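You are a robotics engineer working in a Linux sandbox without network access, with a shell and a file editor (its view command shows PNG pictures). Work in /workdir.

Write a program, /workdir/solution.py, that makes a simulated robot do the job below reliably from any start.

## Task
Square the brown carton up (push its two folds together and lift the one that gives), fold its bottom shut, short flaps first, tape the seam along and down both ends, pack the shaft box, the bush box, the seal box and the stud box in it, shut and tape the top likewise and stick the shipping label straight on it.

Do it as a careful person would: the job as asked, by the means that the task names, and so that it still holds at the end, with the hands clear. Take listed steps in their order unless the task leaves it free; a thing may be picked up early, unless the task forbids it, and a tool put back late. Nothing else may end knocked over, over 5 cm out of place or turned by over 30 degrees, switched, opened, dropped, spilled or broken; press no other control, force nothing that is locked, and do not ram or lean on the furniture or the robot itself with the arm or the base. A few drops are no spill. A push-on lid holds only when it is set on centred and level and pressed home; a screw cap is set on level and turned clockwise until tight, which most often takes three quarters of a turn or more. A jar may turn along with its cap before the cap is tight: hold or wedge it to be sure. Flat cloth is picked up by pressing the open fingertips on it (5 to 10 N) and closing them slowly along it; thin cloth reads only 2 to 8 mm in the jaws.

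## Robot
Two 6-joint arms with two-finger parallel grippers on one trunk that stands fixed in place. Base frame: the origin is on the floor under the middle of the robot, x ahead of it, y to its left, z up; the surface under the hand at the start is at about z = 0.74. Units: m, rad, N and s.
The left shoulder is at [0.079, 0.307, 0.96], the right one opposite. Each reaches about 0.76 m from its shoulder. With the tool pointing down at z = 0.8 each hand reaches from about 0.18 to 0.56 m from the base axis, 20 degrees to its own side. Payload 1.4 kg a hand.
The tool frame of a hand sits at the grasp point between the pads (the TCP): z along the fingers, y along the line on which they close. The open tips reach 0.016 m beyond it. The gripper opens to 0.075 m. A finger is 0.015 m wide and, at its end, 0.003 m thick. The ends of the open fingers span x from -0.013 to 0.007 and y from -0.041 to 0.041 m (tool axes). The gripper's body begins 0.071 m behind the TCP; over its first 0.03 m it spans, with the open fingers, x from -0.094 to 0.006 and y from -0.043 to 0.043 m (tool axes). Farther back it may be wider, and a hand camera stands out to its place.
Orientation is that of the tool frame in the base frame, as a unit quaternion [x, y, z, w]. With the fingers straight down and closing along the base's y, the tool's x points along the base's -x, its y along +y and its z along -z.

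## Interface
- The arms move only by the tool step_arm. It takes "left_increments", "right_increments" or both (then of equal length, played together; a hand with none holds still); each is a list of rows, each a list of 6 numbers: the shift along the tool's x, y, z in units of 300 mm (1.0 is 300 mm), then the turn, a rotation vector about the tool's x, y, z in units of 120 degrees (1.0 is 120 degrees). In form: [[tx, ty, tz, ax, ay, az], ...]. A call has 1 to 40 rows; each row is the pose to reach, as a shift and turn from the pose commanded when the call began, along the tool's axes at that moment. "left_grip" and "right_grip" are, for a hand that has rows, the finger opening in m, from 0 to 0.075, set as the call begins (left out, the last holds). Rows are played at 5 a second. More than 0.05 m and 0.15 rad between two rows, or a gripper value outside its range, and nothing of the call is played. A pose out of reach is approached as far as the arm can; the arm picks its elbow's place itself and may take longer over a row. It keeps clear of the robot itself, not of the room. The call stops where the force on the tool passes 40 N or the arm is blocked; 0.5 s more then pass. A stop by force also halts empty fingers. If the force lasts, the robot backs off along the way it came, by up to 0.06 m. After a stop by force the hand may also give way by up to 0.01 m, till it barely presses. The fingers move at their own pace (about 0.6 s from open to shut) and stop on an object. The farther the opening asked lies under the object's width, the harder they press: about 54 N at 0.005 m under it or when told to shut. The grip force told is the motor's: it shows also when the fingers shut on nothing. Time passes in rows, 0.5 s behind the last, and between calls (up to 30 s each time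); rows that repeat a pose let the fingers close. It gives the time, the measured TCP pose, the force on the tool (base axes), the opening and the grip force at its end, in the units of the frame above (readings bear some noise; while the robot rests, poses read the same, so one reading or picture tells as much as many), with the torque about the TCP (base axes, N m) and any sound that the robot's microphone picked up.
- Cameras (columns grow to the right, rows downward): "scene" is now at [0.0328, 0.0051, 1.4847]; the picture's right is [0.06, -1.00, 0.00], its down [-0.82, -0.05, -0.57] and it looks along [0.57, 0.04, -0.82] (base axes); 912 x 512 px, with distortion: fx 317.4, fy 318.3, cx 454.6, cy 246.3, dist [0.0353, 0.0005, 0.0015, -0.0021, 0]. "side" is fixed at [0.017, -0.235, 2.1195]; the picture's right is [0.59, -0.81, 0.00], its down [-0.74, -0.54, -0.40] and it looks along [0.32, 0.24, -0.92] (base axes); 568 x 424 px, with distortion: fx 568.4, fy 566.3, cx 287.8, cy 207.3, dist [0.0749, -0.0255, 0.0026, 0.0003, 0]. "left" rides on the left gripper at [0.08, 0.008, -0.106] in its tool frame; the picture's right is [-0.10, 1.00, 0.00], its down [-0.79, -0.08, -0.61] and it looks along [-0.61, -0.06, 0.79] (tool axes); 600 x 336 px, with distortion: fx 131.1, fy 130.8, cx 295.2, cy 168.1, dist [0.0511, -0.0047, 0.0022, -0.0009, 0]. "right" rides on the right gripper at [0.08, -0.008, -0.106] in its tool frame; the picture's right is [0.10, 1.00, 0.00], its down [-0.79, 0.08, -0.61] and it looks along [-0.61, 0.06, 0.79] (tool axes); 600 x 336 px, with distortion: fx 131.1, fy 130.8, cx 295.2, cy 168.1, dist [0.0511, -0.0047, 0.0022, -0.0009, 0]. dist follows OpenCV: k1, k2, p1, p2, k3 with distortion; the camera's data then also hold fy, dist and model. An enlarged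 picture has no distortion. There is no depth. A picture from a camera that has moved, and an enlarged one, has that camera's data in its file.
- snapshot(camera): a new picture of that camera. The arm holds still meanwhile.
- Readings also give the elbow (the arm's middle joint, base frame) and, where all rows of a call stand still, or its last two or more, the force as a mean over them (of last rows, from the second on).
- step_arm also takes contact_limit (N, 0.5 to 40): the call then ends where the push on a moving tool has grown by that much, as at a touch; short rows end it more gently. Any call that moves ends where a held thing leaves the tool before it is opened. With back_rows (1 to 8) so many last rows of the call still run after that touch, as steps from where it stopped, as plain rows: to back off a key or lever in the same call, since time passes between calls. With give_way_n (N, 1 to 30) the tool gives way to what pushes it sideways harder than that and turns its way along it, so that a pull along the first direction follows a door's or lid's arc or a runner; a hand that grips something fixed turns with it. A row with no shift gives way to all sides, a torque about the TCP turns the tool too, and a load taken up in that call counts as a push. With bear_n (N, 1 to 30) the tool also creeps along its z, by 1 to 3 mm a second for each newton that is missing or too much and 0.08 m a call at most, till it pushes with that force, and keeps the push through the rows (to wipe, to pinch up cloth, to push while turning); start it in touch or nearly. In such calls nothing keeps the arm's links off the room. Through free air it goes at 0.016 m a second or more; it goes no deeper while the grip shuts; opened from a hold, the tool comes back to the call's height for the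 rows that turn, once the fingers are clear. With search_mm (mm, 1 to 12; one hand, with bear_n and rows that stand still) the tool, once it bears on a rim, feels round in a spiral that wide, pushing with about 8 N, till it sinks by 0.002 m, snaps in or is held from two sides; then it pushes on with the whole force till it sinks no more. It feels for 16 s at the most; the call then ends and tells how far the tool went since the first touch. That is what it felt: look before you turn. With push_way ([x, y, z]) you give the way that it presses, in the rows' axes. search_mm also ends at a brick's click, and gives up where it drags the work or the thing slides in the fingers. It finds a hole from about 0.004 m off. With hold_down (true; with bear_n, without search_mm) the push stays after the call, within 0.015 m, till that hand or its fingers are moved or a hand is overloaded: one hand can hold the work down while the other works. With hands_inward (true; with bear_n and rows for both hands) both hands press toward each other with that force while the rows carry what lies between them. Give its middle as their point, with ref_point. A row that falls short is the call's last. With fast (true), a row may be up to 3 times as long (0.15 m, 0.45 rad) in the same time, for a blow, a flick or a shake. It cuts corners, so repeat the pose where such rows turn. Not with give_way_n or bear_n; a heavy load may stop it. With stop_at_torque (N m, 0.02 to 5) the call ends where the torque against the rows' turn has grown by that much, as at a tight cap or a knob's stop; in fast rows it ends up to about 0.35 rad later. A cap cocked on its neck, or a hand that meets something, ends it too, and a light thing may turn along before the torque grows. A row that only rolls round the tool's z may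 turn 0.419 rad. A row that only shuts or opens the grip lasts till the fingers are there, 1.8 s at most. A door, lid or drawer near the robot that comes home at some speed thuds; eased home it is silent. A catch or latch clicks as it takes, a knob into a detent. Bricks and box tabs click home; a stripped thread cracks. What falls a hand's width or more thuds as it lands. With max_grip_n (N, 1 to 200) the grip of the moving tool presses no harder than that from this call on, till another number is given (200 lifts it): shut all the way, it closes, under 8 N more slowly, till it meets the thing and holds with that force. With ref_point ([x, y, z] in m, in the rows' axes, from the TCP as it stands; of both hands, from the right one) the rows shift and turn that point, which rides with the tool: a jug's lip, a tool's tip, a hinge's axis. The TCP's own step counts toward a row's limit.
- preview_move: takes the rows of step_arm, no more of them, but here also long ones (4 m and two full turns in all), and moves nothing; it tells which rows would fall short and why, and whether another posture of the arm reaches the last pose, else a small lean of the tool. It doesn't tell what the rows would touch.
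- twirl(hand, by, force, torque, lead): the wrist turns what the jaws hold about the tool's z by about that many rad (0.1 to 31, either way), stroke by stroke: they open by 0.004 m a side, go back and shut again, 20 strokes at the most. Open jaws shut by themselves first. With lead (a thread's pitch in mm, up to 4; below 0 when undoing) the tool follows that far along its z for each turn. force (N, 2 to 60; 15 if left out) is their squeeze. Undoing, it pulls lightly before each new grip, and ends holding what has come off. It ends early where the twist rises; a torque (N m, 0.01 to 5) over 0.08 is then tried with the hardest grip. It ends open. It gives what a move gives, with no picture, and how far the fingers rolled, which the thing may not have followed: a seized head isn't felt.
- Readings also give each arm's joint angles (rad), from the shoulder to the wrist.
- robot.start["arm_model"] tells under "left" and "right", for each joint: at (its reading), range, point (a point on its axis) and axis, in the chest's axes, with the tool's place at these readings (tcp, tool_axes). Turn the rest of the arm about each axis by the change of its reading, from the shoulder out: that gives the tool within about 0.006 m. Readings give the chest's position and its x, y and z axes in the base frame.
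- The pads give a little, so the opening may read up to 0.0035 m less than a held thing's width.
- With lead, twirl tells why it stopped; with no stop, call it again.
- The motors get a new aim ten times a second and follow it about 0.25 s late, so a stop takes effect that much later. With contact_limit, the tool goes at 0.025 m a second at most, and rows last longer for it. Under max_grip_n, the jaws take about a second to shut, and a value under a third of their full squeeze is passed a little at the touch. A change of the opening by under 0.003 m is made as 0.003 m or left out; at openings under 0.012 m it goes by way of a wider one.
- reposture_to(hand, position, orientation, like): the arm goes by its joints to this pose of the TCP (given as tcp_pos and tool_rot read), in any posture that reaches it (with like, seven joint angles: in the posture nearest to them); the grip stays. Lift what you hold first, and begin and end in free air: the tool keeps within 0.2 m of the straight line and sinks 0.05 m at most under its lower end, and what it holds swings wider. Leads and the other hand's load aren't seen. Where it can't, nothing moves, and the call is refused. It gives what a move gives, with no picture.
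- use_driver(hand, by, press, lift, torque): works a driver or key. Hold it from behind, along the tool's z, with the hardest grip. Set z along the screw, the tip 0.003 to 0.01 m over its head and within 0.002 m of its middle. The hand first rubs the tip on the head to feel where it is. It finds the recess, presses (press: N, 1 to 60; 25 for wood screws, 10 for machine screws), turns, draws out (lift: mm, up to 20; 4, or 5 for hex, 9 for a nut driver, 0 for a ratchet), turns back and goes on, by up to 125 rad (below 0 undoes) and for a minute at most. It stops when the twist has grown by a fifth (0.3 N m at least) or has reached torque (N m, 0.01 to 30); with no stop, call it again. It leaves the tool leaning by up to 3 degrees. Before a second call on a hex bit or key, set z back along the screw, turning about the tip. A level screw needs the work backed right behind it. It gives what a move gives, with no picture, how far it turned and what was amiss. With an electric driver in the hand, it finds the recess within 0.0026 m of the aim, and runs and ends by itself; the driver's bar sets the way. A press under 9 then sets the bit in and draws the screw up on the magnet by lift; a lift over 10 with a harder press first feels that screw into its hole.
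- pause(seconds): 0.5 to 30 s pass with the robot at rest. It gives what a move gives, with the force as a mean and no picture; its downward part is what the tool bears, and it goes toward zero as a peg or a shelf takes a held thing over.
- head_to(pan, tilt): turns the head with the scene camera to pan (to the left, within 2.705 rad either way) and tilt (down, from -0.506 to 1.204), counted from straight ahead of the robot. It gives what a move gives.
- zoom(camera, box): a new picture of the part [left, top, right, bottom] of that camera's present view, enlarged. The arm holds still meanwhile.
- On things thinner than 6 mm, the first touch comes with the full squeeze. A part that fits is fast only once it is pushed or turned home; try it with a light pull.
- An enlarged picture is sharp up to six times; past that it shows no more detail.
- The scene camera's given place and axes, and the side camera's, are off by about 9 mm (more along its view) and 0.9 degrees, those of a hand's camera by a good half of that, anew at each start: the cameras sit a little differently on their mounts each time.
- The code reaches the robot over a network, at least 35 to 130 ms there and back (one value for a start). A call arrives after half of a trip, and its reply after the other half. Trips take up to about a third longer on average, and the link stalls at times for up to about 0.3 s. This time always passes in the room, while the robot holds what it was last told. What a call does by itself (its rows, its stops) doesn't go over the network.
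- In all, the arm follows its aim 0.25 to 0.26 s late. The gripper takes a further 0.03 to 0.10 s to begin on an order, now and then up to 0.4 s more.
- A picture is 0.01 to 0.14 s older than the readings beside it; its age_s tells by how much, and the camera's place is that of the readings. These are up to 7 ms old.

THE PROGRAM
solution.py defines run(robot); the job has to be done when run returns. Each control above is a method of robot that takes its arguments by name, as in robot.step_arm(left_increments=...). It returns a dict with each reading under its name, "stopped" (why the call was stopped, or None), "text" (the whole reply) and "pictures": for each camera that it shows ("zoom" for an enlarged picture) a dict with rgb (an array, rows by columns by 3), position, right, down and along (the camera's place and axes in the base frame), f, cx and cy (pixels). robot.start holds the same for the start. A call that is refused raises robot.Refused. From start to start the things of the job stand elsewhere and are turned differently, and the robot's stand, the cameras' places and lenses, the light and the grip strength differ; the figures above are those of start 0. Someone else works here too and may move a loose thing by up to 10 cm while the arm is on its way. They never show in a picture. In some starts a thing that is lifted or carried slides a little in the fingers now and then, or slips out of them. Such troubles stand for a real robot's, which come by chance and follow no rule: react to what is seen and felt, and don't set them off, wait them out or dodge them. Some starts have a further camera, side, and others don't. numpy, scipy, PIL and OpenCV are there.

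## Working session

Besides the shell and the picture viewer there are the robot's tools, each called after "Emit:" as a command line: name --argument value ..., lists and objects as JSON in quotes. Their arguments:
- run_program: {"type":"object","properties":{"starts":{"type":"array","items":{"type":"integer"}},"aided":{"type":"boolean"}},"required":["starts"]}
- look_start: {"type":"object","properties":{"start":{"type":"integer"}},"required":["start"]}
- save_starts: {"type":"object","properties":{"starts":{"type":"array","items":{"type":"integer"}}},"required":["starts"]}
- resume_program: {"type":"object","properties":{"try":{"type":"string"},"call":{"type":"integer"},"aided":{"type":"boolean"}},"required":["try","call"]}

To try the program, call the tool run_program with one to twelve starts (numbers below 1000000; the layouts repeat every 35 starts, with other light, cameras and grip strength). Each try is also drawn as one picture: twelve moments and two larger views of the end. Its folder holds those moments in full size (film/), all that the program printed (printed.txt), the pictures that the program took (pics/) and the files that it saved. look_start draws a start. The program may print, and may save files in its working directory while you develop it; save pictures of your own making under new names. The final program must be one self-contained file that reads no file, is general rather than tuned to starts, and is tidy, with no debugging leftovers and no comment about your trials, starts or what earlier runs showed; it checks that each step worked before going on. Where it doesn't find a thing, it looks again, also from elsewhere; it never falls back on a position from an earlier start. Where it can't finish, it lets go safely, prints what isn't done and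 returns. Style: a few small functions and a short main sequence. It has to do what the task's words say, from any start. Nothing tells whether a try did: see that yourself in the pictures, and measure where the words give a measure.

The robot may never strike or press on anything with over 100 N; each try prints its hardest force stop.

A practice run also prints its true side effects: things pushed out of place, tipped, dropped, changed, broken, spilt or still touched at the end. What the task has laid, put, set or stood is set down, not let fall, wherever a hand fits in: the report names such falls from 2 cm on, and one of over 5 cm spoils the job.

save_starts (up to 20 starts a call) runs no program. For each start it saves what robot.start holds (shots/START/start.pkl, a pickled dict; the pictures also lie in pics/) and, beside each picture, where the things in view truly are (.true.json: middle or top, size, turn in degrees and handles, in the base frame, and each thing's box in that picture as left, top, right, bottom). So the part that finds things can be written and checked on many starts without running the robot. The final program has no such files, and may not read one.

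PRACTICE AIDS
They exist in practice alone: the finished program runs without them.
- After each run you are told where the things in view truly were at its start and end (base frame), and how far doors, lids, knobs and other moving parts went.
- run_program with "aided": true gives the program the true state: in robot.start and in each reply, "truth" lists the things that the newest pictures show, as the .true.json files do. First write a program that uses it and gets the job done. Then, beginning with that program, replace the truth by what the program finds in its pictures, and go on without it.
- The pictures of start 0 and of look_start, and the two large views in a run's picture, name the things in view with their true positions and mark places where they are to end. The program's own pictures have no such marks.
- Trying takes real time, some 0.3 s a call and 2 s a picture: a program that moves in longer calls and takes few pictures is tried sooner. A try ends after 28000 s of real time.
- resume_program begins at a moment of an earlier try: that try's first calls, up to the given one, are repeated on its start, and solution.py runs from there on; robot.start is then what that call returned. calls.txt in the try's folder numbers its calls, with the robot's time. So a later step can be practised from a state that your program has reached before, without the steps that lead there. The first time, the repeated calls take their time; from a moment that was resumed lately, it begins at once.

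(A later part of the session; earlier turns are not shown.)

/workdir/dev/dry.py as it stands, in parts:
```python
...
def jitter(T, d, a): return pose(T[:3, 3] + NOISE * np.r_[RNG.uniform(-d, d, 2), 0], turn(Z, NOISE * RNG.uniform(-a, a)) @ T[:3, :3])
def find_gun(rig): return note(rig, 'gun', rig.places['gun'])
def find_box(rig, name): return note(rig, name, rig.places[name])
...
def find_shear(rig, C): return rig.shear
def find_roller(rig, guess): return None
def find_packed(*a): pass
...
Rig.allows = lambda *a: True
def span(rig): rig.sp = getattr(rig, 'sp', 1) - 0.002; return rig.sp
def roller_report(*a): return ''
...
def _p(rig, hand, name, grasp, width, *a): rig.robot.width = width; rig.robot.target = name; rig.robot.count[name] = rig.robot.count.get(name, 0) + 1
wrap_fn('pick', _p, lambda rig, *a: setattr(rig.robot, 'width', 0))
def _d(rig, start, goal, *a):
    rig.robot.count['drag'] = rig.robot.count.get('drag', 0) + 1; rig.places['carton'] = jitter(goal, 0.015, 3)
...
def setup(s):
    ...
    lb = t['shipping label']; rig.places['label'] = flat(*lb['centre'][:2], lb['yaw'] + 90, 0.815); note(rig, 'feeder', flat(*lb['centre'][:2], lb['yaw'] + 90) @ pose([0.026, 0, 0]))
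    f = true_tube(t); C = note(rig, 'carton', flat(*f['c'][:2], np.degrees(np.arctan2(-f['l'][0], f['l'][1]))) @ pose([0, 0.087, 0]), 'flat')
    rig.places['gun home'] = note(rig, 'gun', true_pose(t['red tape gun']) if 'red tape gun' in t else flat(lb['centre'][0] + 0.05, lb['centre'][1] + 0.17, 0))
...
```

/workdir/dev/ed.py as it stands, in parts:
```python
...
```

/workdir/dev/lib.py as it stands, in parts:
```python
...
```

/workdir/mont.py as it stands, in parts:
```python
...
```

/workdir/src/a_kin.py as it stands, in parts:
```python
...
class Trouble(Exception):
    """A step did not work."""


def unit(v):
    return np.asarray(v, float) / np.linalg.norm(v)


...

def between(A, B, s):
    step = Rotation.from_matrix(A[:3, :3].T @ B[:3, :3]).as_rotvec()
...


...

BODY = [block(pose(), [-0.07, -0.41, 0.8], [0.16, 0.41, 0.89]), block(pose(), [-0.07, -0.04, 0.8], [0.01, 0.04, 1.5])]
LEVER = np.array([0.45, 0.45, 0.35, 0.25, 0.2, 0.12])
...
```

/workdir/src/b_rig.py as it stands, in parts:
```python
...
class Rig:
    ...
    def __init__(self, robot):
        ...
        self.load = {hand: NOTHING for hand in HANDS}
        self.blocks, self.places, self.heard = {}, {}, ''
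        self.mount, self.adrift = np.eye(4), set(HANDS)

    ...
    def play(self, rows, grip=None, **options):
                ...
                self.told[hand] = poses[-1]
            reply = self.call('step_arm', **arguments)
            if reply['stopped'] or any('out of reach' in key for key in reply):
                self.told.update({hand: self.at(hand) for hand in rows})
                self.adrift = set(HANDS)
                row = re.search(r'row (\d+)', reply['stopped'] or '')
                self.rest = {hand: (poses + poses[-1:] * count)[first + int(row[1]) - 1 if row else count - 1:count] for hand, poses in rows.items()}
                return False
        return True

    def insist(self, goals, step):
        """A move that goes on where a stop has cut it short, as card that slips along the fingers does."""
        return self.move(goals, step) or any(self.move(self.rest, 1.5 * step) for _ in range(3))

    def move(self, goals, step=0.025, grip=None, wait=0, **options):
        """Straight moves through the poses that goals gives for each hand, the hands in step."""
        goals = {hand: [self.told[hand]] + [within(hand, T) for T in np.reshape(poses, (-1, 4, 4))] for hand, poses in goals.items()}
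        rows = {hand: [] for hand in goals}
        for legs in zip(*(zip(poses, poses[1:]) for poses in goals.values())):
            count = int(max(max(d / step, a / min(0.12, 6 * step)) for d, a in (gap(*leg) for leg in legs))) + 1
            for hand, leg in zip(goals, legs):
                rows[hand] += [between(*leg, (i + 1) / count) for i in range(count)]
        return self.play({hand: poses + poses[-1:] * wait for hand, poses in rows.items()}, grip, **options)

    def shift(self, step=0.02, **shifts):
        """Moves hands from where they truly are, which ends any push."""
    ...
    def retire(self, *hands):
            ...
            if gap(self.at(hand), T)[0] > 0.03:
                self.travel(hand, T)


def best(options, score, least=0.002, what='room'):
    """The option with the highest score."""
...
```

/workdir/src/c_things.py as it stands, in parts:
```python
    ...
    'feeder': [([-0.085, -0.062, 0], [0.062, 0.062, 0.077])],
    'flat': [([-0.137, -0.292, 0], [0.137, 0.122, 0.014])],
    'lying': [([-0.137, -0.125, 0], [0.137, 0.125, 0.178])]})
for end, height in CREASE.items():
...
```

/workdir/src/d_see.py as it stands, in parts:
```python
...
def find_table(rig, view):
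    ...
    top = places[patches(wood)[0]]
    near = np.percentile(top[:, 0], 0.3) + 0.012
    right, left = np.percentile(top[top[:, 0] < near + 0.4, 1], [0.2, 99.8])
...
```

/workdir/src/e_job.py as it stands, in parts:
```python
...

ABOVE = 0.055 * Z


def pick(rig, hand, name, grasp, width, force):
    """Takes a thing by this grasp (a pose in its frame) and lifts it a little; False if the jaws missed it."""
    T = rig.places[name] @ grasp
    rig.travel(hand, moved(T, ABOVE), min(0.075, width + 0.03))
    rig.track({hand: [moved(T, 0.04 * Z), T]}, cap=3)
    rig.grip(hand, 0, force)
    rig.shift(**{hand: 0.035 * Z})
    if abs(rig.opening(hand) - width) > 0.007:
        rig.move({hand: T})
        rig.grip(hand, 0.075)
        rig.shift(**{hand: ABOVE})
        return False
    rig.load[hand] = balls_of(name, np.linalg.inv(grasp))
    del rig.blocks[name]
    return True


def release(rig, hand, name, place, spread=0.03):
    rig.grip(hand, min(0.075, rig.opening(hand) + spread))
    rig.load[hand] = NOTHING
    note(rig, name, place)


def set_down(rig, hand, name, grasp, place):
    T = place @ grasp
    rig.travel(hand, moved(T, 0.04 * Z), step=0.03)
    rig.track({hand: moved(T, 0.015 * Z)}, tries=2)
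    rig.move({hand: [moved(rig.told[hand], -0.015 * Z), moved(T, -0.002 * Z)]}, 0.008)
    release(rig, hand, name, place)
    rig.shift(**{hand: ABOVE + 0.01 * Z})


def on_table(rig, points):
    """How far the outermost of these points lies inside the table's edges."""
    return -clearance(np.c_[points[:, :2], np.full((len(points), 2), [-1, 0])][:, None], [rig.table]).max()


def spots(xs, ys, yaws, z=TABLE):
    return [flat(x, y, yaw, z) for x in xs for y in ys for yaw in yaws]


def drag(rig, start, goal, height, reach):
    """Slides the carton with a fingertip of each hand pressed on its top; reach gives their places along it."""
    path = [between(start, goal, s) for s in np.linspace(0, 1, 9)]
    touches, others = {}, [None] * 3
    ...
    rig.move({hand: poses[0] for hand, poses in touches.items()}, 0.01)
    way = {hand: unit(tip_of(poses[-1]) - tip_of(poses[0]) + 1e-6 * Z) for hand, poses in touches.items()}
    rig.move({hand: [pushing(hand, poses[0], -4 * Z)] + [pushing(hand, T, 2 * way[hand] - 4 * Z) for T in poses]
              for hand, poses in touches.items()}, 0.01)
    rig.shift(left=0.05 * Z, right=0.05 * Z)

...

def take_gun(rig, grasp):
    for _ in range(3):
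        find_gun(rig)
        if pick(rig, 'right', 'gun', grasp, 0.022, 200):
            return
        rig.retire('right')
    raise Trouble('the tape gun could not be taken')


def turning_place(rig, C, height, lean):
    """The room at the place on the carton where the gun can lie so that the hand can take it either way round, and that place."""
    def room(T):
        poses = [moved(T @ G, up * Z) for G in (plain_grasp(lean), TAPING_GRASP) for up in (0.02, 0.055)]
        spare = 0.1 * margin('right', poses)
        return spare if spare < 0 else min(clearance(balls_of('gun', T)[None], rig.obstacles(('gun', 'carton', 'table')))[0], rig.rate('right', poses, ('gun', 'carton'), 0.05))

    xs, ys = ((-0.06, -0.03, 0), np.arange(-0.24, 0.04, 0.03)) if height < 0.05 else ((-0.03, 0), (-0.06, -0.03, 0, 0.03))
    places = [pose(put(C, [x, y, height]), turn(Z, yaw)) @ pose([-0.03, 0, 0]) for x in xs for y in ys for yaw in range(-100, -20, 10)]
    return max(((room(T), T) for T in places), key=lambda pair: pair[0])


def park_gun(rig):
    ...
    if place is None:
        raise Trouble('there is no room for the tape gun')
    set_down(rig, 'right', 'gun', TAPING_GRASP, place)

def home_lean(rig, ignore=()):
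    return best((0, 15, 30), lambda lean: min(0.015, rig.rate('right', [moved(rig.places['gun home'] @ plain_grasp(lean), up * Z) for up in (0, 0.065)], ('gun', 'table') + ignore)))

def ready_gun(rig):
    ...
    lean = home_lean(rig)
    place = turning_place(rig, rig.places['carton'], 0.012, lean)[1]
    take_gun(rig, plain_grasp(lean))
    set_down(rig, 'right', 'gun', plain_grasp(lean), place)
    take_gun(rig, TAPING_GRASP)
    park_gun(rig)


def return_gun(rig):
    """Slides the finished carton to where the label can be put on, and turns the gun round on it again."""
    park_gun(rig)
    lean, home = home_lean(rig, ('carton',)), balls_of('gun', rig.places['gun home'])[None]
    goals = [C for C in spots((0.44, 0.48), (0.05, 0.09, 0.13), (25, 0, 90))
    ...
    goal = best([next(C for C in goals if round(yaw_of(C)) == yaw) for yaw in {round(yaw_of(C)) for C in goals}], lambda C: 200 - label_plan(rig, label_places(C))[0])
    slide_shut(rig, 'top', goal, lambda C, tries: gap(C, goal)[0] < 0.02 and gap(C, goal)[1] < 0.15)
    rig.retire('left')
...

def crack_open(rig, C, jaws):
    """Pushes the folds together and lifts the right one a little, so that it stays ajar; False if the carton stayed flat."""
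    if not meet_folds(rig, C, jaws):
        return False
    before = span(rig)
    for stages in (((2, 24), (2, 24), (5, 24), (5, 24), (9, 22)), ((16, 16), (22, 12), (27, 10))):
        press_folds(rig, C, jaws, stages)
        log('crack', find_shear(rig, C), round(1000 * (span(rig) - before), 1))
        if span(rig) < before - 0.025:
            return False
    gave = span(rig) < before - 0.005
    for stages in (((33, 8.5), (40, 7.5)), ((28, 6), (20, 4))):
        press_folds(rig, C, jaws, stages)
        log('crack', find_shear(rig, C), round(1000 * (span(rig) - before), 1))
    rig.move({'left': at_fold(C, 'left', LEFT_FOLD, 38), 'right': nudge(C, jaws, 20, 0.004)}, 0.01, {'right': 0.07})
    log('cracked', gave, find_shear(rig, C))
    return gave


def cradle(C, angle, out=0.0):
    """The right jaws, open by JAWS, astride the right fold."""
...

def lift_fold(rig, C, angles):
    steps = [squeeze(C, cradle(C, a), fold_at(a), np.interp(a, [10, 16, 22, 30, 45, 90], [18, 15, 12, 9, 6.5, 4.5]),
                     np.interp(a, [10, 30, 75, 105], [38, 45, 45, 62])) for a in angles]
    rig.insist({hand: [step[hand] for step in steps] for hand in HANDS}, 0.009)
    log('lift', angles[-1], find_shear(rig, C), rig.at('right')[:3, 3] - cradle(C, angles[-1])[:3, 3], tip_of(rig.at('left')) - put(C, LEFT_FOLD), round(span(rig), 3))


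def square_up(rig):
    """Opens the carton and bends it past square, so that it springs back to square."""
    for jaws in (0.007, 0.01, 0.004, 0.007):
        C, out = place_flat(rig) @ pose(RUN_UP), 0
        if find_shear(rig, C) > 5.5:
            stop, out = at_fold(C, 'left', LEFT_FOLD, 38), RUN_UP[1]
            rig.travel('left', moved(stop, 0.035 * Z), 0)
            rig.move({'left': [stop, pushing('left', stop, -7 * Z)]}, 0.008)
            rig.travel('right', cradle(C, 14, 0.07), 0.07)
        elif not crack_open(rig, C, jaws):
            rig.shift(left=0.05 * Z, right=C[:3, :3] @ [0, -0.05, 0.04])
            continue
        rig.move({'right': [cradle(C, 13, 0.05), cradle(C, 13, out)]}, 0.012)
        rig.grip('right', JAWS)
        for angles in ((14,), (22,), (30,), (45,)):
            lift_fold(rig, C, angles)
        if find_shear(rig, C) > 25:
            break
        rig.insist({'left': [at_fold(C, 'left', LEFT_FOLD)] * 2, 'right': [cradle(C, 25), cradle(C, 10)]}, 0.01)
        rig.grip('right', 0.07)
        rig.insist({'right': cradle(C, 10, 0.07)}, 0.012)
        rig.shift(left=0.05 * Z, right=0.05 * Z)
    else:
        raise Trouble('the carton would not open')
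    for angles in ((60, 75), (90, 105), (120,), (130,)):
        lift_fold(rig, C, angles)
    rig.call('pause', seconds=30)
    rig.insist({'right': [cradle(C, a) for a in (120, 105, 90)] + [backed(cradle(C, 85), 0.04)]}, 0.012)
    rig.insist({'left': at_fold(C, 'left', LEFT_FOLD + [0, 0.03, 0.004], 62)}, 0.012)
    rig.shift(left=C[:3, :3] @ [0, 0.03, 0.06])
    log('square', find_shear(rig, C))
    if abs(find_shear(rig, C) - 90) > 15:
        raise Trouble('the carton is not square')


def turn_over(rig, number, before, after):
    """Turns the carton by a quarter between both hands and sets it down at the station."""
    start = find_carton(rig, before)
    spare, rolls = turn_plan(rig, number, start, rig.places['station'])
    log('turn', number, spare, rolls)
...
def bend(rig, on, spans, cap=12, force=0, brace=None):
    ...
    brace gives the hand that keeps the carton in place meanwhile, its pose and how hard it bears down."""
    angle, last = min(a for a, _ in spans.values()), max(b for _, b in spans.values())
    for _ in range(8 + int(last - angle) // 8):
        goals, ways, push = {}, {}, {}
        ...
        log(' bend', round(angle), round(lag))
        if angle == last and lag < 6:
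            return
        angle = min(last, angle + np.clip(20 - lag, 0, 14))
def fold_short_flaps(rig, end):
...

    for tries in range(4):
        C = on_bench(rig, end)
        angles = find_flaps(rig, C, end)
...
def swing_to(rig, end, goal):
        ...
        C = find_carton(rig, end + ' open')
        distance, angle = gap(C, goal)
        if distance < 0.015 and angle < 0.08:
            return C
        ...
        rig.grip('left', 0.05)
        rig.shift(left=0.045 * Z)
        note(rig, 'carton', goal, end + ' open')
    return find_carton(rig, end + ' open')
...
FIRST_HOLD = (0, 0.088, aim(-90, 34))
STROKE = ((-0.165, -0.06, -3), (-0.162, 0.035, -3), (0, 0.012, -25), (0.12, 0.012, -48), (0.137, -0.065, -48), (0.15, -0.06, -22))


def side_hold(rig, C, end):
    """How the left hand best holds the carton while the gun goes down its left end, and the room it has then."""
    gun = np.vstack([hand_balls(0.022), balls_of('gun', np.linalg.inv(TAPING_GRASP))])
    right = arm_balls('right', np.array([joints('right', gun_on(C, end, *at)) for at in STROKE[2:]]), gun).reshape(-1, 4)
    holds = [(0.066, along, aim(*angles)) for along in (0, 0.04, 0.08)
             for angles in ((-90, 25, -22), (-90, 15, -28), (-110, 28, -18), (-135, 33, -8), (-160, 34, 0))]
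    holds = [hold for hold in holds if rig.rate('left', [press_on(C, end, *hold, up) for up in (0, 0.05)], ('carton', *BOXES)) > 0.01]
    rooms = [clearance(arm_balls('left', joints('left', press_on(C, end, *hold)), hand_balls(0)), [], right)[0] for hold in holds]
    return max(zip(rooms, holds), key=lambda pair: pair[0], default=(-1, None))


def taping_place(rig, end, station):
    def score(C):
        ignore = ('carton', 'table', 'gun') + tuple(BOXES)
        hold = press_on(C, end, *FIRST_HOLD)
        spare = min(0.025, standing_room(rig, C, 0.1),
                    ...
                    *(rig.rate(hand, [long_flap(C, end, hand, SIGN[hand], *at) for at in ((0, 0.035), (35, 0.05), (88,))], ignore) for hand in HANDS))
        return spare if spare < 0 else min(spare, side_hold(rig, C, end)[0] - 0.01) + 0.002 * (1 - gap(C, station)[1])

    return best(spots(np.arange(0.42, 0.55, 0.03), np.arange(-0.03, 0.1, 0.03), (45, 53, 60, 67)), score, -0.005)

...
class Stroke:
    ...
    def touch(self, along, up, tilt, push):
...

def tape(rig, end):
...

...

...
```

```bash
cd /workdir && cp -r src src_078 && cat > /tmp/e1.py <<'EOF'
exec(open('/workdir/dev/ed.py').read())
sub(K, '''    """A step did not work."""
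''', '''    """A step did not work."""


class Slipped(Trouble):
    """A thing has left the jaws."""
''')
sub(K, "[0.16, 0.41, 0.89])", "[0.175, 0.41, 0.89])")
sub(B, "self.blocks, self.places, self.heard = {}, {}, ''", "self.blocks, self.places, self.holds, self.heard = {}, {}, {}, ''")
cut(B, "            reply = self.call('step_arm', **arguments)", "    def move(self", '''            reply = self.call('step_arm', **arguments)
            stopped = reply['stopped'] or any('out of reach' in key for key in reply)
            if stopped:
                self.told.update({hand: self.at(hand) for hand in rows})
                self.adrift = set(HANDS)
            self.check_holds()
            if stopped:
                row = re.search(r'row (\\d+)', reply['stopped'] or '')
                done = first + int(row[1]) - 1 if row else count - 1
                self.rest = reply['stopped'] and {hand: (poses + poses[-1:] * count)[done:count] for hand, poses in rows.items()}
                return False
        return True

    def check_holds(self):
        for hand in self.holds:
            if self.opening(hand) < 0.012:
                self.load[hand] = NOTHING
                raise Slipped(f'the {self.holds.pop(hand)} slipped from the fingers')

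    def insist(self, goals, step):
        """A move that goes on where a stop has cut it short, as card that slips along the fingers does."""
        return self.move(goals, step) or any(self.rest and self.move(self.rest, 1.5 * step) for _ in range(3))

''')
cut(J, "ABOVE = 0.055 * Z", "def set_down", '''def pick(rig, hand, name, grasp, width, force):
    """Takes a thing by this grasp (a pose in its frame) and lifts it a little; False if the jaws missed it."""
    place, gun = rig.places[name], name == 'gun'
    T, above = place @ grasp, (0.07 if gun else 0.055) * Z
    behind = moved(T, -0.022 * gun * place[:3, 0])
    rig.travel(hand, moved(behind, above), min(0.075, width + 0.03))
    if has_moved(rig, name):
        return False
    rig.track({hand: [moved(behind, above - 0.015 * Z), behind] + [T] * gun}, cap=3)
    rig.grip(hand, 0, force)
    rig.shift(**{hand: above - 0.017 * Z})
    if abs(rig.opening(hand) - width) > 0.007:
        rig.move({hand: T})
        rig.grip(hand, 0.075)
        rig.shift(**{hand: above})
        return False
    rig.holds[hand], rig.load[hand] = name, balls_of(name, np.linalg.inv(grasp))
    del rig.blocks[name]
    return True


def persist(rig, hand, action):
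    """Does something with a thing in the hand, and begins anew if the thing slips out."""
    for _ in range(4):
        try:
            return action()
        except Slipped as slip:
            print(slip)
            rig.grip(hand, 0.075)
            rig.shift(**{hand: 0.05 * Z})
            rig.retire(hand)
    raise Trouble('a thing kept slipping from the fingers')


def release(rig, hand, name, place, spread=0.03):
    del rig.holds[hand]
    rig.grip(hand, min(0.075, rig.opening(hand) + spread))
    rig.load[hand] = NOTHING
    note(rig, name, place)


''')
sub(J, "    rig.shift(**{hand: ABOVE + 0.01 * Z})", "    rig.shift(**{hand: (0.075 if name == 'gun' else 0.065) * Z})")
sub(J, '''def drag(rig, start, goal, height, reach):
    """Slides the carton with a fingertip of each hand pressed on its top; reach gives their places along it."""
''', '''def drag(rig, start, goal, height, reach, feet, weight, friction):
    """Slides the carton, which rests on these feet, with a fingertip of each hand on its top; reach gives their places along it."""
''')
cut(J, "    way = {hand: unit(tip_of(poses[-1])", "    rig.shift(left=0.05 * Z, right=0.05 * Z)", '''    down = 4 + weight / 2
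    legs = {hand: np.diff([tip_of(T) for T in poses], axis=0) for hand, poses in touches.items()}
    work = friction * (2 * down + weight) * np.linalg.norm(np.diff([put(T, feet) for T in path], axis=0), axis=2).mean(1)
    shares = work / (sum((leg ** 2).sum(1) for leg in legs.values()) + 1e-12)
    rig.move({hand: [pushing(hand, poses[0], -down * Z)]
              + [pushing(hand, T, share * leg - down * Z) for T, share, leg in zip(poses[1:], shares, legs[hand])]
              for hand, poses in touches.items()}, 0.01)
''')
cut(J, "def take_gun", "def turning_place", '''def take_gun(rig, grasp):
    for _ in range(4):
        if 'right' in rig.holds:
            return
        find_gun(rig)
        if not pick(rig, 'right', 'gun', grasp, 0.022, 200):
            rig.retire('right')
    if 'right' not in rig.holds:
        raise Trouble('the tape gun could not be taken')


def move_gun(rig, grasp, place):
    def carry():
        take_gun(rig, grasp)
        set_down(rig, 'right', 'gun', grasp, place)

    persist(rig, 'right', carry)


''')
sub(J, """        raise Trouble('there is no room for the tape gun')
    set_down(rig, 'right', 'gun', TAPING_GRASP, place)""", """        raise Trouble('there is no room for the tape gun')
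    move_gun(rig, TAPING_GRASP, place)""")
sub(J, "best((0, 15, 30), lambda lean", "best((15, 25, 8, 0), lambda lean")
sub(J, """    place = turning_place(rig, rig.places['carton'], 0.012, lean)[1]
    take_gun(rig, plain_grasp(lean))
    set_down(rig, 'right', 'gun', plain_grasp(lean), place)
    take_gun(rig, TAPING_GRASP)
    park_gun(rig)""", """    move_gun(rig, plain_grasp(lean), turning_place(rig, rig.places['carton'], 0.012, lean)[1])
    park_gun(rig)""")
sub(J, """    take_gun(rig, TAPING_GRASP)
    set_down(rig, 'right', 'gun', TAPING_GRASP, turning_place(rig, rig.places['carton'], CREASE['top'] + 0.003, lean)[1])
    take_gun(rig, plain_grasp(lean))
    set_down(rig, 'right', 'gun', plain_grasp(lean), rig.places['gun home'])""", """    move_gun(rig, TAPING_GRASP, turning_place(rig, rig.places['carton'], CREASE['top'] + 0.003, lean)[1])
    move_gun(rig, plain_grasp(lean), rig.places['gun home'])""")
# squaring
cut(J, "def crack_open", "def cradle", '''def crack_open(rig, C, jaws):
    """Pushes the folds together and lifts the right one, which gives; False if the carton stayed flat."""
    if not meet_folds(rig, C, jaws):
        return False
    before = span(rig)
    for stages in (((2, 24), (2, 24), (5, 24), (5, 24), (9, 22)), ((16, 16), (22, 12), (27, 10))):
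        press_folds(rig, C, jaws, stages)
        log('crack', true_shear(rig), round(1000 * (span(rig) - before), 1))
        if span(rig) < before - 0.025:
            return False
    for stages in (((33, 8.5), (40, 7.5)), ((50, 7), (60, 6.5))):
        if span(rig) > before - 0.005:
            press_folds(rig, C, jaws, ((20, 4), (5, 2)))
            return False
        press_folds(rig, C, jaws, stages)
        log('crack', true_shear(rig), round(1000 * (span(rig) - before), 1))
    return True


''')
cut(J, "def lift_fold", "def turn_over", '''def lift_fold(rig, C, angles):
    """Lifts the fold in the right jaws through these angles; False if the carton does not follow."""
    steps = [squeeze(C, cradle(C, a), fold_at(a), np.interp(a, [10, 22, 30, 45, 60, 90], [18, 14, 11.5, 8.5, 6.5, 4.5]),
                     np.interp(a, [10, 30, 75, 105], [38, 45, 45, 62])) for a in angles]
    rig.insist({hand: [step[hand] for step in steps] for hand in HANDS}, 0.009, {'right': JAWS})
    log('lift', angles[-1], true_shear(rig), rig.at('right')[:3, 3] - cradle(C, angles[-1])[:3, 3], tip_of(rig.at('left')) - put(C, LEFT_FOLD), round(span(rig), 3))
    if span(rig) < np.linalg.norm(LEFT_FOLD - fold_at(angles[-1])) + 0.03:
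        return True
    rig.insist({'right': [cradle(C, a) for a in np.linspace(angles[-1], 10, 6)]}, 0.012)
    rig.grip('right', 0.07)
    rig.insist({'right': cradle(C, 10, 0.07)}, 0.012)
    return False


def take_fold(rig, C, shear):
    """Stands the left fingertip down as a stop and lifts the fold of a carton that is ajar already."""
    stop, angle = at_fold(C, 'left', LEFT_FOLD, 38), max(13, shear)
    rig.travel('left', moved(stop, 0.035 * Z), 0)
    rig.move({'left': [stop, pushing('left', stop, -7 * Z)]}, 0.008)
    rig.travel('right', cradle(C, angle, 0.07), 0.07)
    rig.move({'right': [cradle(C, angle, 0.05), cradle(C, angle, RUN_UP[1])]}, 0.012)
    rig.grip('right', JAWS)
    return all(lift_fold(rig, C, (a,)) for a in (14, 22, 30, 45, 60) if a > shear)


def square_up(rig):
    """Opens the carton and bends it past square, so that it springs back to square."""
    for jaws in (0.007, 0.01, 0.004, 0.007, 0.01, None):
        C, shear = find_tube(rig)
        if abs(shear - 90) < 12:
            return
        if jaws is None or shear > 90:
            raise Trouble('the carton could not be squared')
        C = (place_flat(rig) if shear < 15 else C) @ pose(RUN_UP)
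        opened = crack_open(rig, C, jaws) if shear < 5.5 else take_fold(rig, C, shear)
        if opened and all(lift_fold(rig, C, angles) for angles in ((75,), (90, 105), (120,), (130,))):
            rig.call('pause', seconds=30)
            rig.insist({'right': [cradle(C, a) for a in (120, 105, 90)] + [backed(cradle(C, 85), 0.04)]}, 0.012)
            rig.insist({'left': at_fold(C, 'left', LEFT_FOLD + [0, 0.03, 0.004], 62)}, 0.012)
            rig.shift(left=C[:3, :3] @ [0, 0.03, 0.06])
        else:
            rig.shift(left=C[:3, :3] @ [0, 0.02, 0.05], right=C[:3, :3] @ [0, -0.05, 0.03])


''')
sub(B, '''    def insist(self, goals, step):''', '''    def insist(self, goals, step, grip=None):''')
sub(B, "return self.move(goals, step) or any", "return self.move(goals, step, grip) or any")
sub(J, "    start = find_carton(rig, before)\n", "    start = find_tube(rig)[0] if before == 'lying' else find_carton(rig, before)\n")
sub(J, "turn_over(rig, 2, 'bottom shut', 'lying')\n    turn_over(rig, 3, 'lying', 'top open')", "turn_over(rig, 2, 'bottom shut', 'tipped')\n    turn_over(rig, 3, 'tipped', 'top open')")
sub(T, """    'flat': [([-0.137, -0.292, 0], [0.137, 0.122, 0.014])],
    'lying': [""", """    'tipped': [""")
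open(T, 'a').write('''

def note_tube(rig, C, shear):
    """Keeps where the carton lies on its long wall, opened by this angle."""
    reach = 2 * WIDTH * turn(X, -shear) @ -Y
    rig.places['carton'] = C
    rig.blocks['carton'] = [block(C, [-0.137, min(0, reach[1]) - LENGTH, 0], [0.137, max(0, reach[1]) + LENGTH, max(0.014, reach[2] + 0.005)])]
    return C, shear
''')
sub(J, "C, space = find_carton(rig, 'flat'), work_space(rig)", "C, space = find_tube(rig)[0], work_space(rig)")
sub(J, "            return find_carton(rig, 'flat')", "            return find_tube(rig)[0]")
sub(J, "        drag(rig, C, goal, 0.01, (0.04, -0.2))\n", "        drag(rig, C, goal, 0.01, (0.04, -0.2), [[0, 0.04, 0], [0, -0.2, 0]], 1.5, 0.45 + 0.1 * tries)\n")
sub(J, "        drag(rig, C, goal, CREASE[end] + 0.003, (0.08, -0.08))", "        feet = outline(pose(), [-WIDTH, -LENGTH], [WIDTH, LENGTH])\n        drag(rig, C, goal, CREASE[end] + 0.003, (0.1, -0.1), feet, 6 if end == 'top' else 1.5, 0.5 + 0.1 * tries)")
sub(J, "    for tries in range(4):\n        C = find_carton(rig, end + ' shut')", "    for tries in range(5):\n        C = find_carton(rig, end + ' shut')")
sub(J, "lambda C, tries: turn_plan(rig, 2, C, goal)[0] > 0.002 - 0.002 * tries)", "lambda C, tries: turn_plan(rig, 2, C, goal)[0] > 0.002 - 0.004 * tries ** 2 or near(C, goal, 0.012, 4))")
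sub(J, "lambda C, tries: gap(C, goal)[0] < 0.02 and gap(C, goal)[1] < 0.15)", "lambda C, tries: near(C, goal, 0.02 + 0.005 * tries, 8 + 2 * tries))")
sub(K, "def between(A, B, s):", '''def near(A, B, distance, degrees):
    return gap(A, B)[0] < distance and gap(A, B)[1] < np.radians(degrees)


def between(A, B, s):''')
sub(J, """        distance, angle = gap(C, goal)
        if distance < 0.015 and angle < 0.08:""", """        if near(C, goal, 0.015, 4.5):""")
sub(J, """        rig.shift(left=0.045 * Z)
        note(rig, 'carton', goal, end + ' open')""", """        rig.shift(left=0.02 * Z)
        rig.track({'left': moved(poses[-1], 0.052 * Z)}, cap=3, tries=2)
        note(rig, 'carton', goal, end + ' open')""")
sub(J, "near = (0.013 - np.array(BOXES[name]) / 2)", "edge = (0.013 - np.array(BOXES[name]) / 2)")
sub(J, "share * near + BOXES", "share * edge + BOXES")
sub(S, "    near = np.percentile(top[:, 0], 0.3) + 0.012", "    near = np.percentile(top[:, 0], 0.3) + 0.012 ")
sub(J, "    angle, last = min(a for a, _ in spans.values()), max(b for _, b in spans.values())\n", "    angle, last, stalls = min(a for a, _ in spans.values()), max(b for _, b in spans.values()), 0\n")
sub(J, """        if angle == last and lag < 6:
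            return""", """        stalls = (stalls + 1) * (lag > 19)
        if angle == last and lag < 6 or stalls > 3:
            return""")
# taping
sub(J, "(0.12, 0.012, -48), (0.137, -0.065, -48), (0.15, -0.06, -22))", "(0.12, 0.012, -48), (0.152, 0.018, -48),\n          (0.137, -0.065, -48), (0.15, -0.06, -20))")
cut(J, "def side_hold", "def taping_place", '''def side_hold(rig, C, end):
    """The room that the left hand has while the gun goes down the left end, and how it best holds the carton then."""
    def room(hold):
        left = arm_balls('left', joints('left', press_on(C, end, *hold)), hand_balls(0))
        return min(0.015, clearance(left, [], arm)[0] - 0.028, clearance(left, [], gun)[0]) - 0.07 * hold[1]

    q = np.array([joints('right', gun_on(C, end, *at)) for at in STROKE[2:]])
    arm, gun = (arm_balls('right', q, balls).reshape(-1, 4) for balls in (hand_balls(0.022), balls_of('gun', np.linalg.inv(TAPING_GRASP))))
    holds = [(0.06, along, aim(*angles)) for along in (0, 0.04, 0.08)
             for angles in ((-90, 25, -22), (-90, 15, -28), (-110, 28, -18), (-135, 33, -8), (-160, 34, 0))]
    holds = [hold for hold in holds if rig.rate('left', [press_on(C, end, *hold, up) for up in (0, 0.05)], ('carton', *BOXES)) > 0.01]
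    return max(((room(hold), hold) for hold in holds), key=lambda pair: pair[0], default=(-1, None))


''')
sub(J, "min(spare, side_hold(rig, C, end)[0] - 0.01) + 0.002", "min(spare, side_hold(rig, C, end)[0]) + 0.1 * spare + 0.002")
sub(J, "spots(np.arange(0.42, 0.55, 0.03), np.arange(-0.03, 0.1, 0.03), (45, 53, 60, 67))", "spots(np.arange(0.36, 0.52, 0.03), np.arange(-0.09, 0.07, 0.03), (45, 53, 60, 67))")
sub(J, "        self.learn(self.C[:3, k], put(", "        self.doubt += 0.008 ** 2 * np.outer(self.C[:3, k], self.C[:3, k])\n        self.learn(self.C[:3, k], put(")
cut(J, "def tape(rig, end)", "def slide_shut", '''WALL = LENGTH + 0.0145   # where the roller's middle is as it bears on an end wall


def bring_gun(rig, end):
    """Holds the long flaps down with the left hand and brings the gun over the carton's right end."""
    take_gun(rig, TAPING_GRASP)
    C = find_carton(rig, end + ' ajar')
    rig.travel('right', gun_on(C, end, -0.17, 0.05, -3), step=0.035)
    hold_down(rig, C, end, FIRST_HOLD, ((0.085, 0.075), (0.048, 0.075), (0.036, 0.062), (0.025, 0.053), (0.014, 0.048), (0.005, 0.042)), [0, -3, -14])
    return Stroke(rig, find_carton(rig, end + ' shut'), end)


def tape_right_end(stroke):
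    stroke.settle(-0.16, 0.03, -3)
    stroke.sight()
    stroke.roll(-0.163, -0.064, -3, tries=2, step=0.02)
    stroke.touch(-WALL, -0.064, -3, (7, 0))
    for up in (-0.04, -0.016):
        stroke.roll(-WALL, up, -3, (7, 0))
    stroke.roll(-WALL, 0.028, -3, tries=3)
    stroke.sight()
    stroke.roll(-0.109, 0.028, -3, tries=4)


def tape_seam(rig, stroke):
    stroke.touch(-0.109, 0.0125, -3, (0, -7))
    stroke.sight()
    for along, tilt in ((-0.08, -6), (-0.05, -10), (-0.02, -15)):
        stroke.roll(along, 0.0125, tilt, (0, -7))
    rig.shift(left=0.05 * Z)
    hold_down(rig, stroke.C, stroke.end, side_hold(rig, stroke.C, stroke.end)[1], ((0.04, 0), (0.01, 0)), [0, 2, -13])
    stroke.C = find_carton(rig, stroke.end + ' shut')
    for along, tilt in ((0.02, -28), (0.05, -40), (0.08, -48)):
        stroke.sight()
        stroke.roll(along, 0.0125, tilt, (0, -7))
    stroke.touch(0.09, 0.0125, -48, (0, -7))
    stroke.sight()
    stroke.roll(0.113, 0.0125, -48, (0, -7), tries=2)


def tape_left_end(rig, stroke):
    """Rolls down the left end and tips the gun until its blade is heard to cut."""
    stroke.roll(0.152, 0.018, -48, tries=3)
    stroke.roll(0.15, -0.013, -48, tries=3)
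    stroke.touch(WALL, -0.013, -48, (-7, 0))
    rig.heard = ''
    stroke.roll(WALL, -0.04, -48, (-7, 0), tries=2)
    for tilt, force in ((-20, 5), (-14, 8), (-8, 9)):
        stroke.roll(WALL, -0.064, -48, (-7, 0), tries=2)
        stroke.roll(WALL, -0.064, tilt, (-force, 0))
        if 'snap' in rig.heard:
            return
    log('NOT CUT')


def tape(rig, end):
    """Lays one strip up the right end, along the seam and down the left end, and cuts it."""
    stroke, rig.heard = persist(rig, 'right', lambda: bring_gun(rig, end)), ''
    tape_right_end(stroke)
    tape_seam(rig, stroke)
    log('seam', rig.heard.count('rip'), rig.heard.count('snap'))
    tape_left_end(rig, stroke)
    stroke.pull = np.zeros(3)
    stroke.roll(0.15, -0.06, -25, step=0.015)
    rig.shift(left=0.05 * Z)
    rig.retire('left')
    stroke.roll(0.165, -0.055, -25, step=0.015)
    stroke.roll(0.17, 0.04, -35, step=0.02)
    log('taped', rig.heard.count('rip'), rig.heard.count('snap'), flaps(truth(rig)), tape_shot(rig, stroke.C, end))
    find_carton(rig, end + ' shut')
    park_gun(rig)


''')
sub(J, '''    """Brings the carton, taped at the bottom, back to the station and stands it upright."""
    park_gun(rig)
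''', '''    """Brings the carton, taped at the bottom, back to the station and stands it upright."""
''')
sub(J, '''and turns the gun round on it again."""
    park_gun(rig)
''', '''and turns the gun round on it again."""
''')
sub(J, "        shift_box(rig, min(in_the_way, key=lambda name: (not box_grasps(rig, name, rig.places[name]), -BOXES[name][2])), space)",
 "        name = min(in_the_way, key=lambda name: (not box_grasps(rig, name, rig.places[name]), -BOXES[name][2]))\n        persist(rig, 'left', lambda: shift_box(rig, name, space))")
sub(J, "    B = rig.places[name]\n    grasps = box_grasps(rig, name, B)\n", "    B = rig.places[name] if name in rig.blocks else find_box(rig, name)\n    grasps = box_grasps(rig, name, B)\n")
sub(J, "lambda rig, name=name: pack(rig, name))", "lambda rig, name=name: persist(rig, 'left', lambda: pack(rig, name)))")
EOF
python3 /tmp/e1.py && cat dev/all.sh && grep -n "rig.rest\|self.rest" src/*.py | head
```

```text
#!/bin/bash
# all.sh noise last
cd /workdir; export OMP_NUM_THREADS=1 OPENBLAS_NUM_THREADS=1
python3 dev/dry.py $1 $2 $(seq 0 2 34) > /tmp/d1.txt 2>&1 &
python3 dev/dry.py $1 $2 $(seq 1 2 33) > /tmp/d2.txt 2>&1; wait; cat /tmp/d1.txt /tmp/d2.txt | sort -n | sed "s/[{}']//g; s/<<lambda>//g; s/<<module>//g" | cut -c1-260
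src/b_rig.py:59:                self.rest = reply['stopped'] and {hand: (poses + poses[-1:] * count)[done:count] for hand, poses in rows.items()}
src/b_rig.py:71:        return self.move(goals, step, grip) or any(self.rest and self.move(self.rest, 1.5 * step) for _ in range(3))
```

```bash
cd /workdir && cat > /tmp/e2.py <<'EOF'
exec(open('/workdir/dev/ed.py').read())
sub(J, """    rig.travel('right', gun_on(C, end, -0.17, 0.05, -3), step=0.035)
""", "")
sub(J, """    return Stroke(rig, find_carton(rig, end + ' shut'), end)""", """    C = find_carton(rig, end + ' shut')
    rig.travel('right', gun_on(C, end, -0.15, 0.05, -3), step=0.035)
    return Stroke(rig, C, end)""")
sub(B, "raise Slipped(f'the {self.holds.pop(hand)} slipped from the fingers')", "raise Slipped(self.holds.pop(hand))")
sub(K, '''    """A thing has left the jaws."""
''', '''    """A thing has left the jaws."""

    def __init__(self, name):
        super().__init__(f'the {name} slipped from the fingers')
        self.name = name
''')
sub(J, """            print(slip)
            rig.grip(hand, 0.075)
            rig.shift(**{hand: 0.05 * Z})
            rig.retire(hand)
""", """            print(slip)
            rig.withdraw()
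            find(rig, slip.name)
""")
sub(J, "def persist(rig, hand, action)", "def persist(rig, action)")
s = open(J).read()
s = s.replace("persist(rig, 'right', ", "persist(rig, ").replace("persist(rig, 'left', ", "persist(rig, ").replace("find_gun(rig)", "find(rig, 'gun')").replace("find_box(rig, name)", "find(rig, name)")
s = s.replace("B = rig.places[name] if name in rig.blocks else find(rig, name)", "B = rig.places[name]")
open(J, 'w').write(s)
sub(B, "def best(options", '''    def withdraw(self):
        """Lifts both hands off whatever they touch and takes them aside."""
        for hand in HANDS:
            if self.at(hand)[2, 3] < 0.98:
                self.shift(**{hand: 0.05 * Z})
        self.retire()


def best(options''')
sub(B, "                self.travel(hand, T)\n\n\n    def withdraw", "                self.travel(hand, T)\n\n    def withdraw")
sub(S, "+ 0.012 \n", "+ 0.012\n")
D = '/workdir/dev/dry.py'
cut(D, "def find_gun(rig)", "def find_roller", '''def find(rig, name): return note(rig, name, rig.places[name])
def has_moved(rig, name): return False
def find_carton(rig, shape): return note(rig, 'carton', rig.places['carton'], shape)
def find_tube(rig): return note_tube(rig, rig.places['carton'], rig.shear)
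def true_shear(rig): return rig.shear
''')
sub(D, "rig.sp = getattr(rig, 'sp', 1) - 0.002", "rig.sp = getattr(rig, 'sp', 0.1) - 0.002")
sub(D, "C = note(rig, 'carton', flat(*f['c'][:2], np.degrees(np.arctan2(-f['l'][0], f['l'][1]))) @ pose([0, 0.087, 0]), 'flat')", "note_tube(rig, flat(*f['c'][:2], np.degrees(np.arctan2(-f['l'][0], f['l'][1]))) @ pose([0, 0.087, 0]), 0)")
sub(D, "wrap_fn('pick', _p, lambda rig, *a: setattr(rig.robot, 'width', 0))", "wrap_fn('pick', _p, lambda rig, *a: setattr(rig.robot, 'width', 0))\nwrap_fn('tape_left_end', lambda rig, *a: setattr(Rig, 'heard', property(lambda s: 'snap', lambda s, v: None)))")
EOF
python3 /tmp/e2.py && (timeout 1500 dev/all.sh 1 17 > /tmp/all.txt 2>&1 &) ; cat dev/cases.py; python3 - <<'EOF'
import sys; sys.path.insert(0,'/workdir/dev')
import glob, pickle, collections
for d in sorted(glob.glob('/workdir/runs/*/cases.pk')):
    n=collections.Counter(); f=open(d,'rb')
    while True:
        try: c=pickle.load(f)
        except EOFError: break
        n[c[0].split()[0] if c[0].startswith('head') else 'box' if c[0].endswith('box') else c[0][:5] if c[0].startswith('plate') else c[0]]+=1
    if d.split('/')[3][:3] in ('078',) or any(k.startswith(('top','pack','label')) for k in n): print(d.split('/')[3], dict(n))
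EOF
```

```text
import pickle, sys, glob
from PIL import Image
def cases(run):
    out = []
    with open(f'/workdir/runs/{run}/cases.pk', 'rb') as f:
        while True:
            try: out.append(pickle.load(f))
            except EOFError: return out
if __name__ == '__main__':
    files = []
    for a in sys.argv[1:]:
        run, calls = a.split(':')
        for c in cases(run):
            if str(c[1]) in calls.split(',') or c[0] in calls.split(','):
                fn = f'/tmp/c_{run}_{c[1]}.png'; Image.fromarray(c[2]['rgb']).save(fn); files.append(fn)
    print(' '.join(files))
072_start19 {'gun': 5, 'flat': 4, 'lying': 2, 'bottom open': 4, 'bottom ajar': 1, 'bottom shut': 5, 'roller': 8, 'taped': 2, 'top open': 25, 'top ajar': 1, 'top shut': 5}
078_start1 {'head': 5, 'plate': 5, 'feeder': 1, 'gun': 4, 'flat': 6, 'box': 8, 'snap': 30, 'shear': 3, 'lying': 1, 'bottom open': 6, 'bottom ajar': 1, 'bottom shut': 7, 'roller': 7, 'taped': 1}
078_start10 {'head': 5, 'plate': 5, 'feeder': 1, 'gun': 3, 'flat': 1, 'box': 4}
078_start12 {'head': 5, 'plate': 5, 'feeder': 1, 'gun': 3, 'flat': 6, 'box': 7}
078_start14 {'head': 5, 'plate': 5, 'feeder': 1, 'gun': 4, 'flat': 6, 'box': 6, 'shear': 3, 'lying': 1, 'bottom open': 7, 'snap': 43, 'bottom ajar': 1, 'bottom shut': 7, 'roller': 7, 'taped': 1}
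078_start19 {'head': 5, 'plate': 5, 'feeder': 1, 'gun': 4, 'flat': 6, 'box': 5, 'shear': 3, 'lying': 1, 'bottom open': 6, 'snap': 27, 'bottom ajar': 1, 'bottom shut': 7, 'roller': 7, 'taped': 1}
078_start21 {'head': 5, 'plate': 5, 'feeder': 1}
078_start24 {'head': 5, 'plate': 5, 'feeder': 1, 'gun': 4, 'flat': 3, 'box': 10, 'snap': 6}
078_start26 {'head': 5, 'plate': 5, 'feeder': 1, 'gun': 4, 'flat': 6, 'box': 10, 'snap': 33, 'shear': 3, 'lying': 1, 'bottom open': 6, 'bottom ajar': 1, 'bottom shut': 7, 'roller': 7, 'taped': 1}
078_start34 {'head': 5, 'plate': 5, 'feeder': 1, 'gun': 5, 'flat': 1, 'box': 4}
078_start4 {'head': 5, 'plate': 5, 'feeder': 1, 'gun': 4, 'flat': 6, 'box': 8, 'shear': 3, 'lying': 1, 'bottom open': 11, 'snap': 46, 'bottom ajar': 1, 'bottom shut': 7, 'roller': 7, 'taped': 1}
078_start7 {'head': 5, 'plate': 5, 'feeder': 1, 'gun': 4, 'flat': 6, 'box': 9, 'snap': 34, 'shear': 3, 'lying': 1, 'bottom open': 6, 'bottom ajar': 1, 'bottom shut': 7, 'roller': 7, 'taped': 1}
078_start8 {'head': 5, 'plate': 5, 'feeder': 1, 'gun': 4, 'flat': 6, 'box': 7, 'shear': 3, 'lying': 1, 'bottom open': 6, 'snap': 27, 'bottom ajar': 1, 'bottom shut': 7, 'roller': 7, 'taped': 1}
```

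```bash
cd /workdir && python3 - <<'EOF'
import sys; sys.path.insert(0,'dev')
from cases import *
import numpy as np
out=[]
for run,names in (('078_start14',['head 0 1.05','flat','lying','bottom open','bottom ajar','bottom shut']),('078_start7',['head 0 1.05','flat','lying','bottom open','bottom ajar','bottom shut'])):
    cs=cases(run)
    for n in names:
        c=[c for c in cs if c[0]==n][0 if n!='bottom open' else 1]
        fn=f'/tmp/p{len(out)}.png'; Image.fromarray(c[2]['rgb']).save(fn); out.append(fn)
print(' '.join(out))
EOF
python3 mont.py v/a.png 3 0.7 /tmp/p{0,1,2,3,4,5,6,7,8,9,10,11}.png
```

```text
/tmp/p0.png /tmp/p1.png /tmp/p2.png /tmp/p3.png /tmp/p4.png /tmp/p5.png /tmp/p6.png /tmp/p7.png /tmp/p8.png /tmp/p9.png /tmp/p10.png /tmp/p11.png
```

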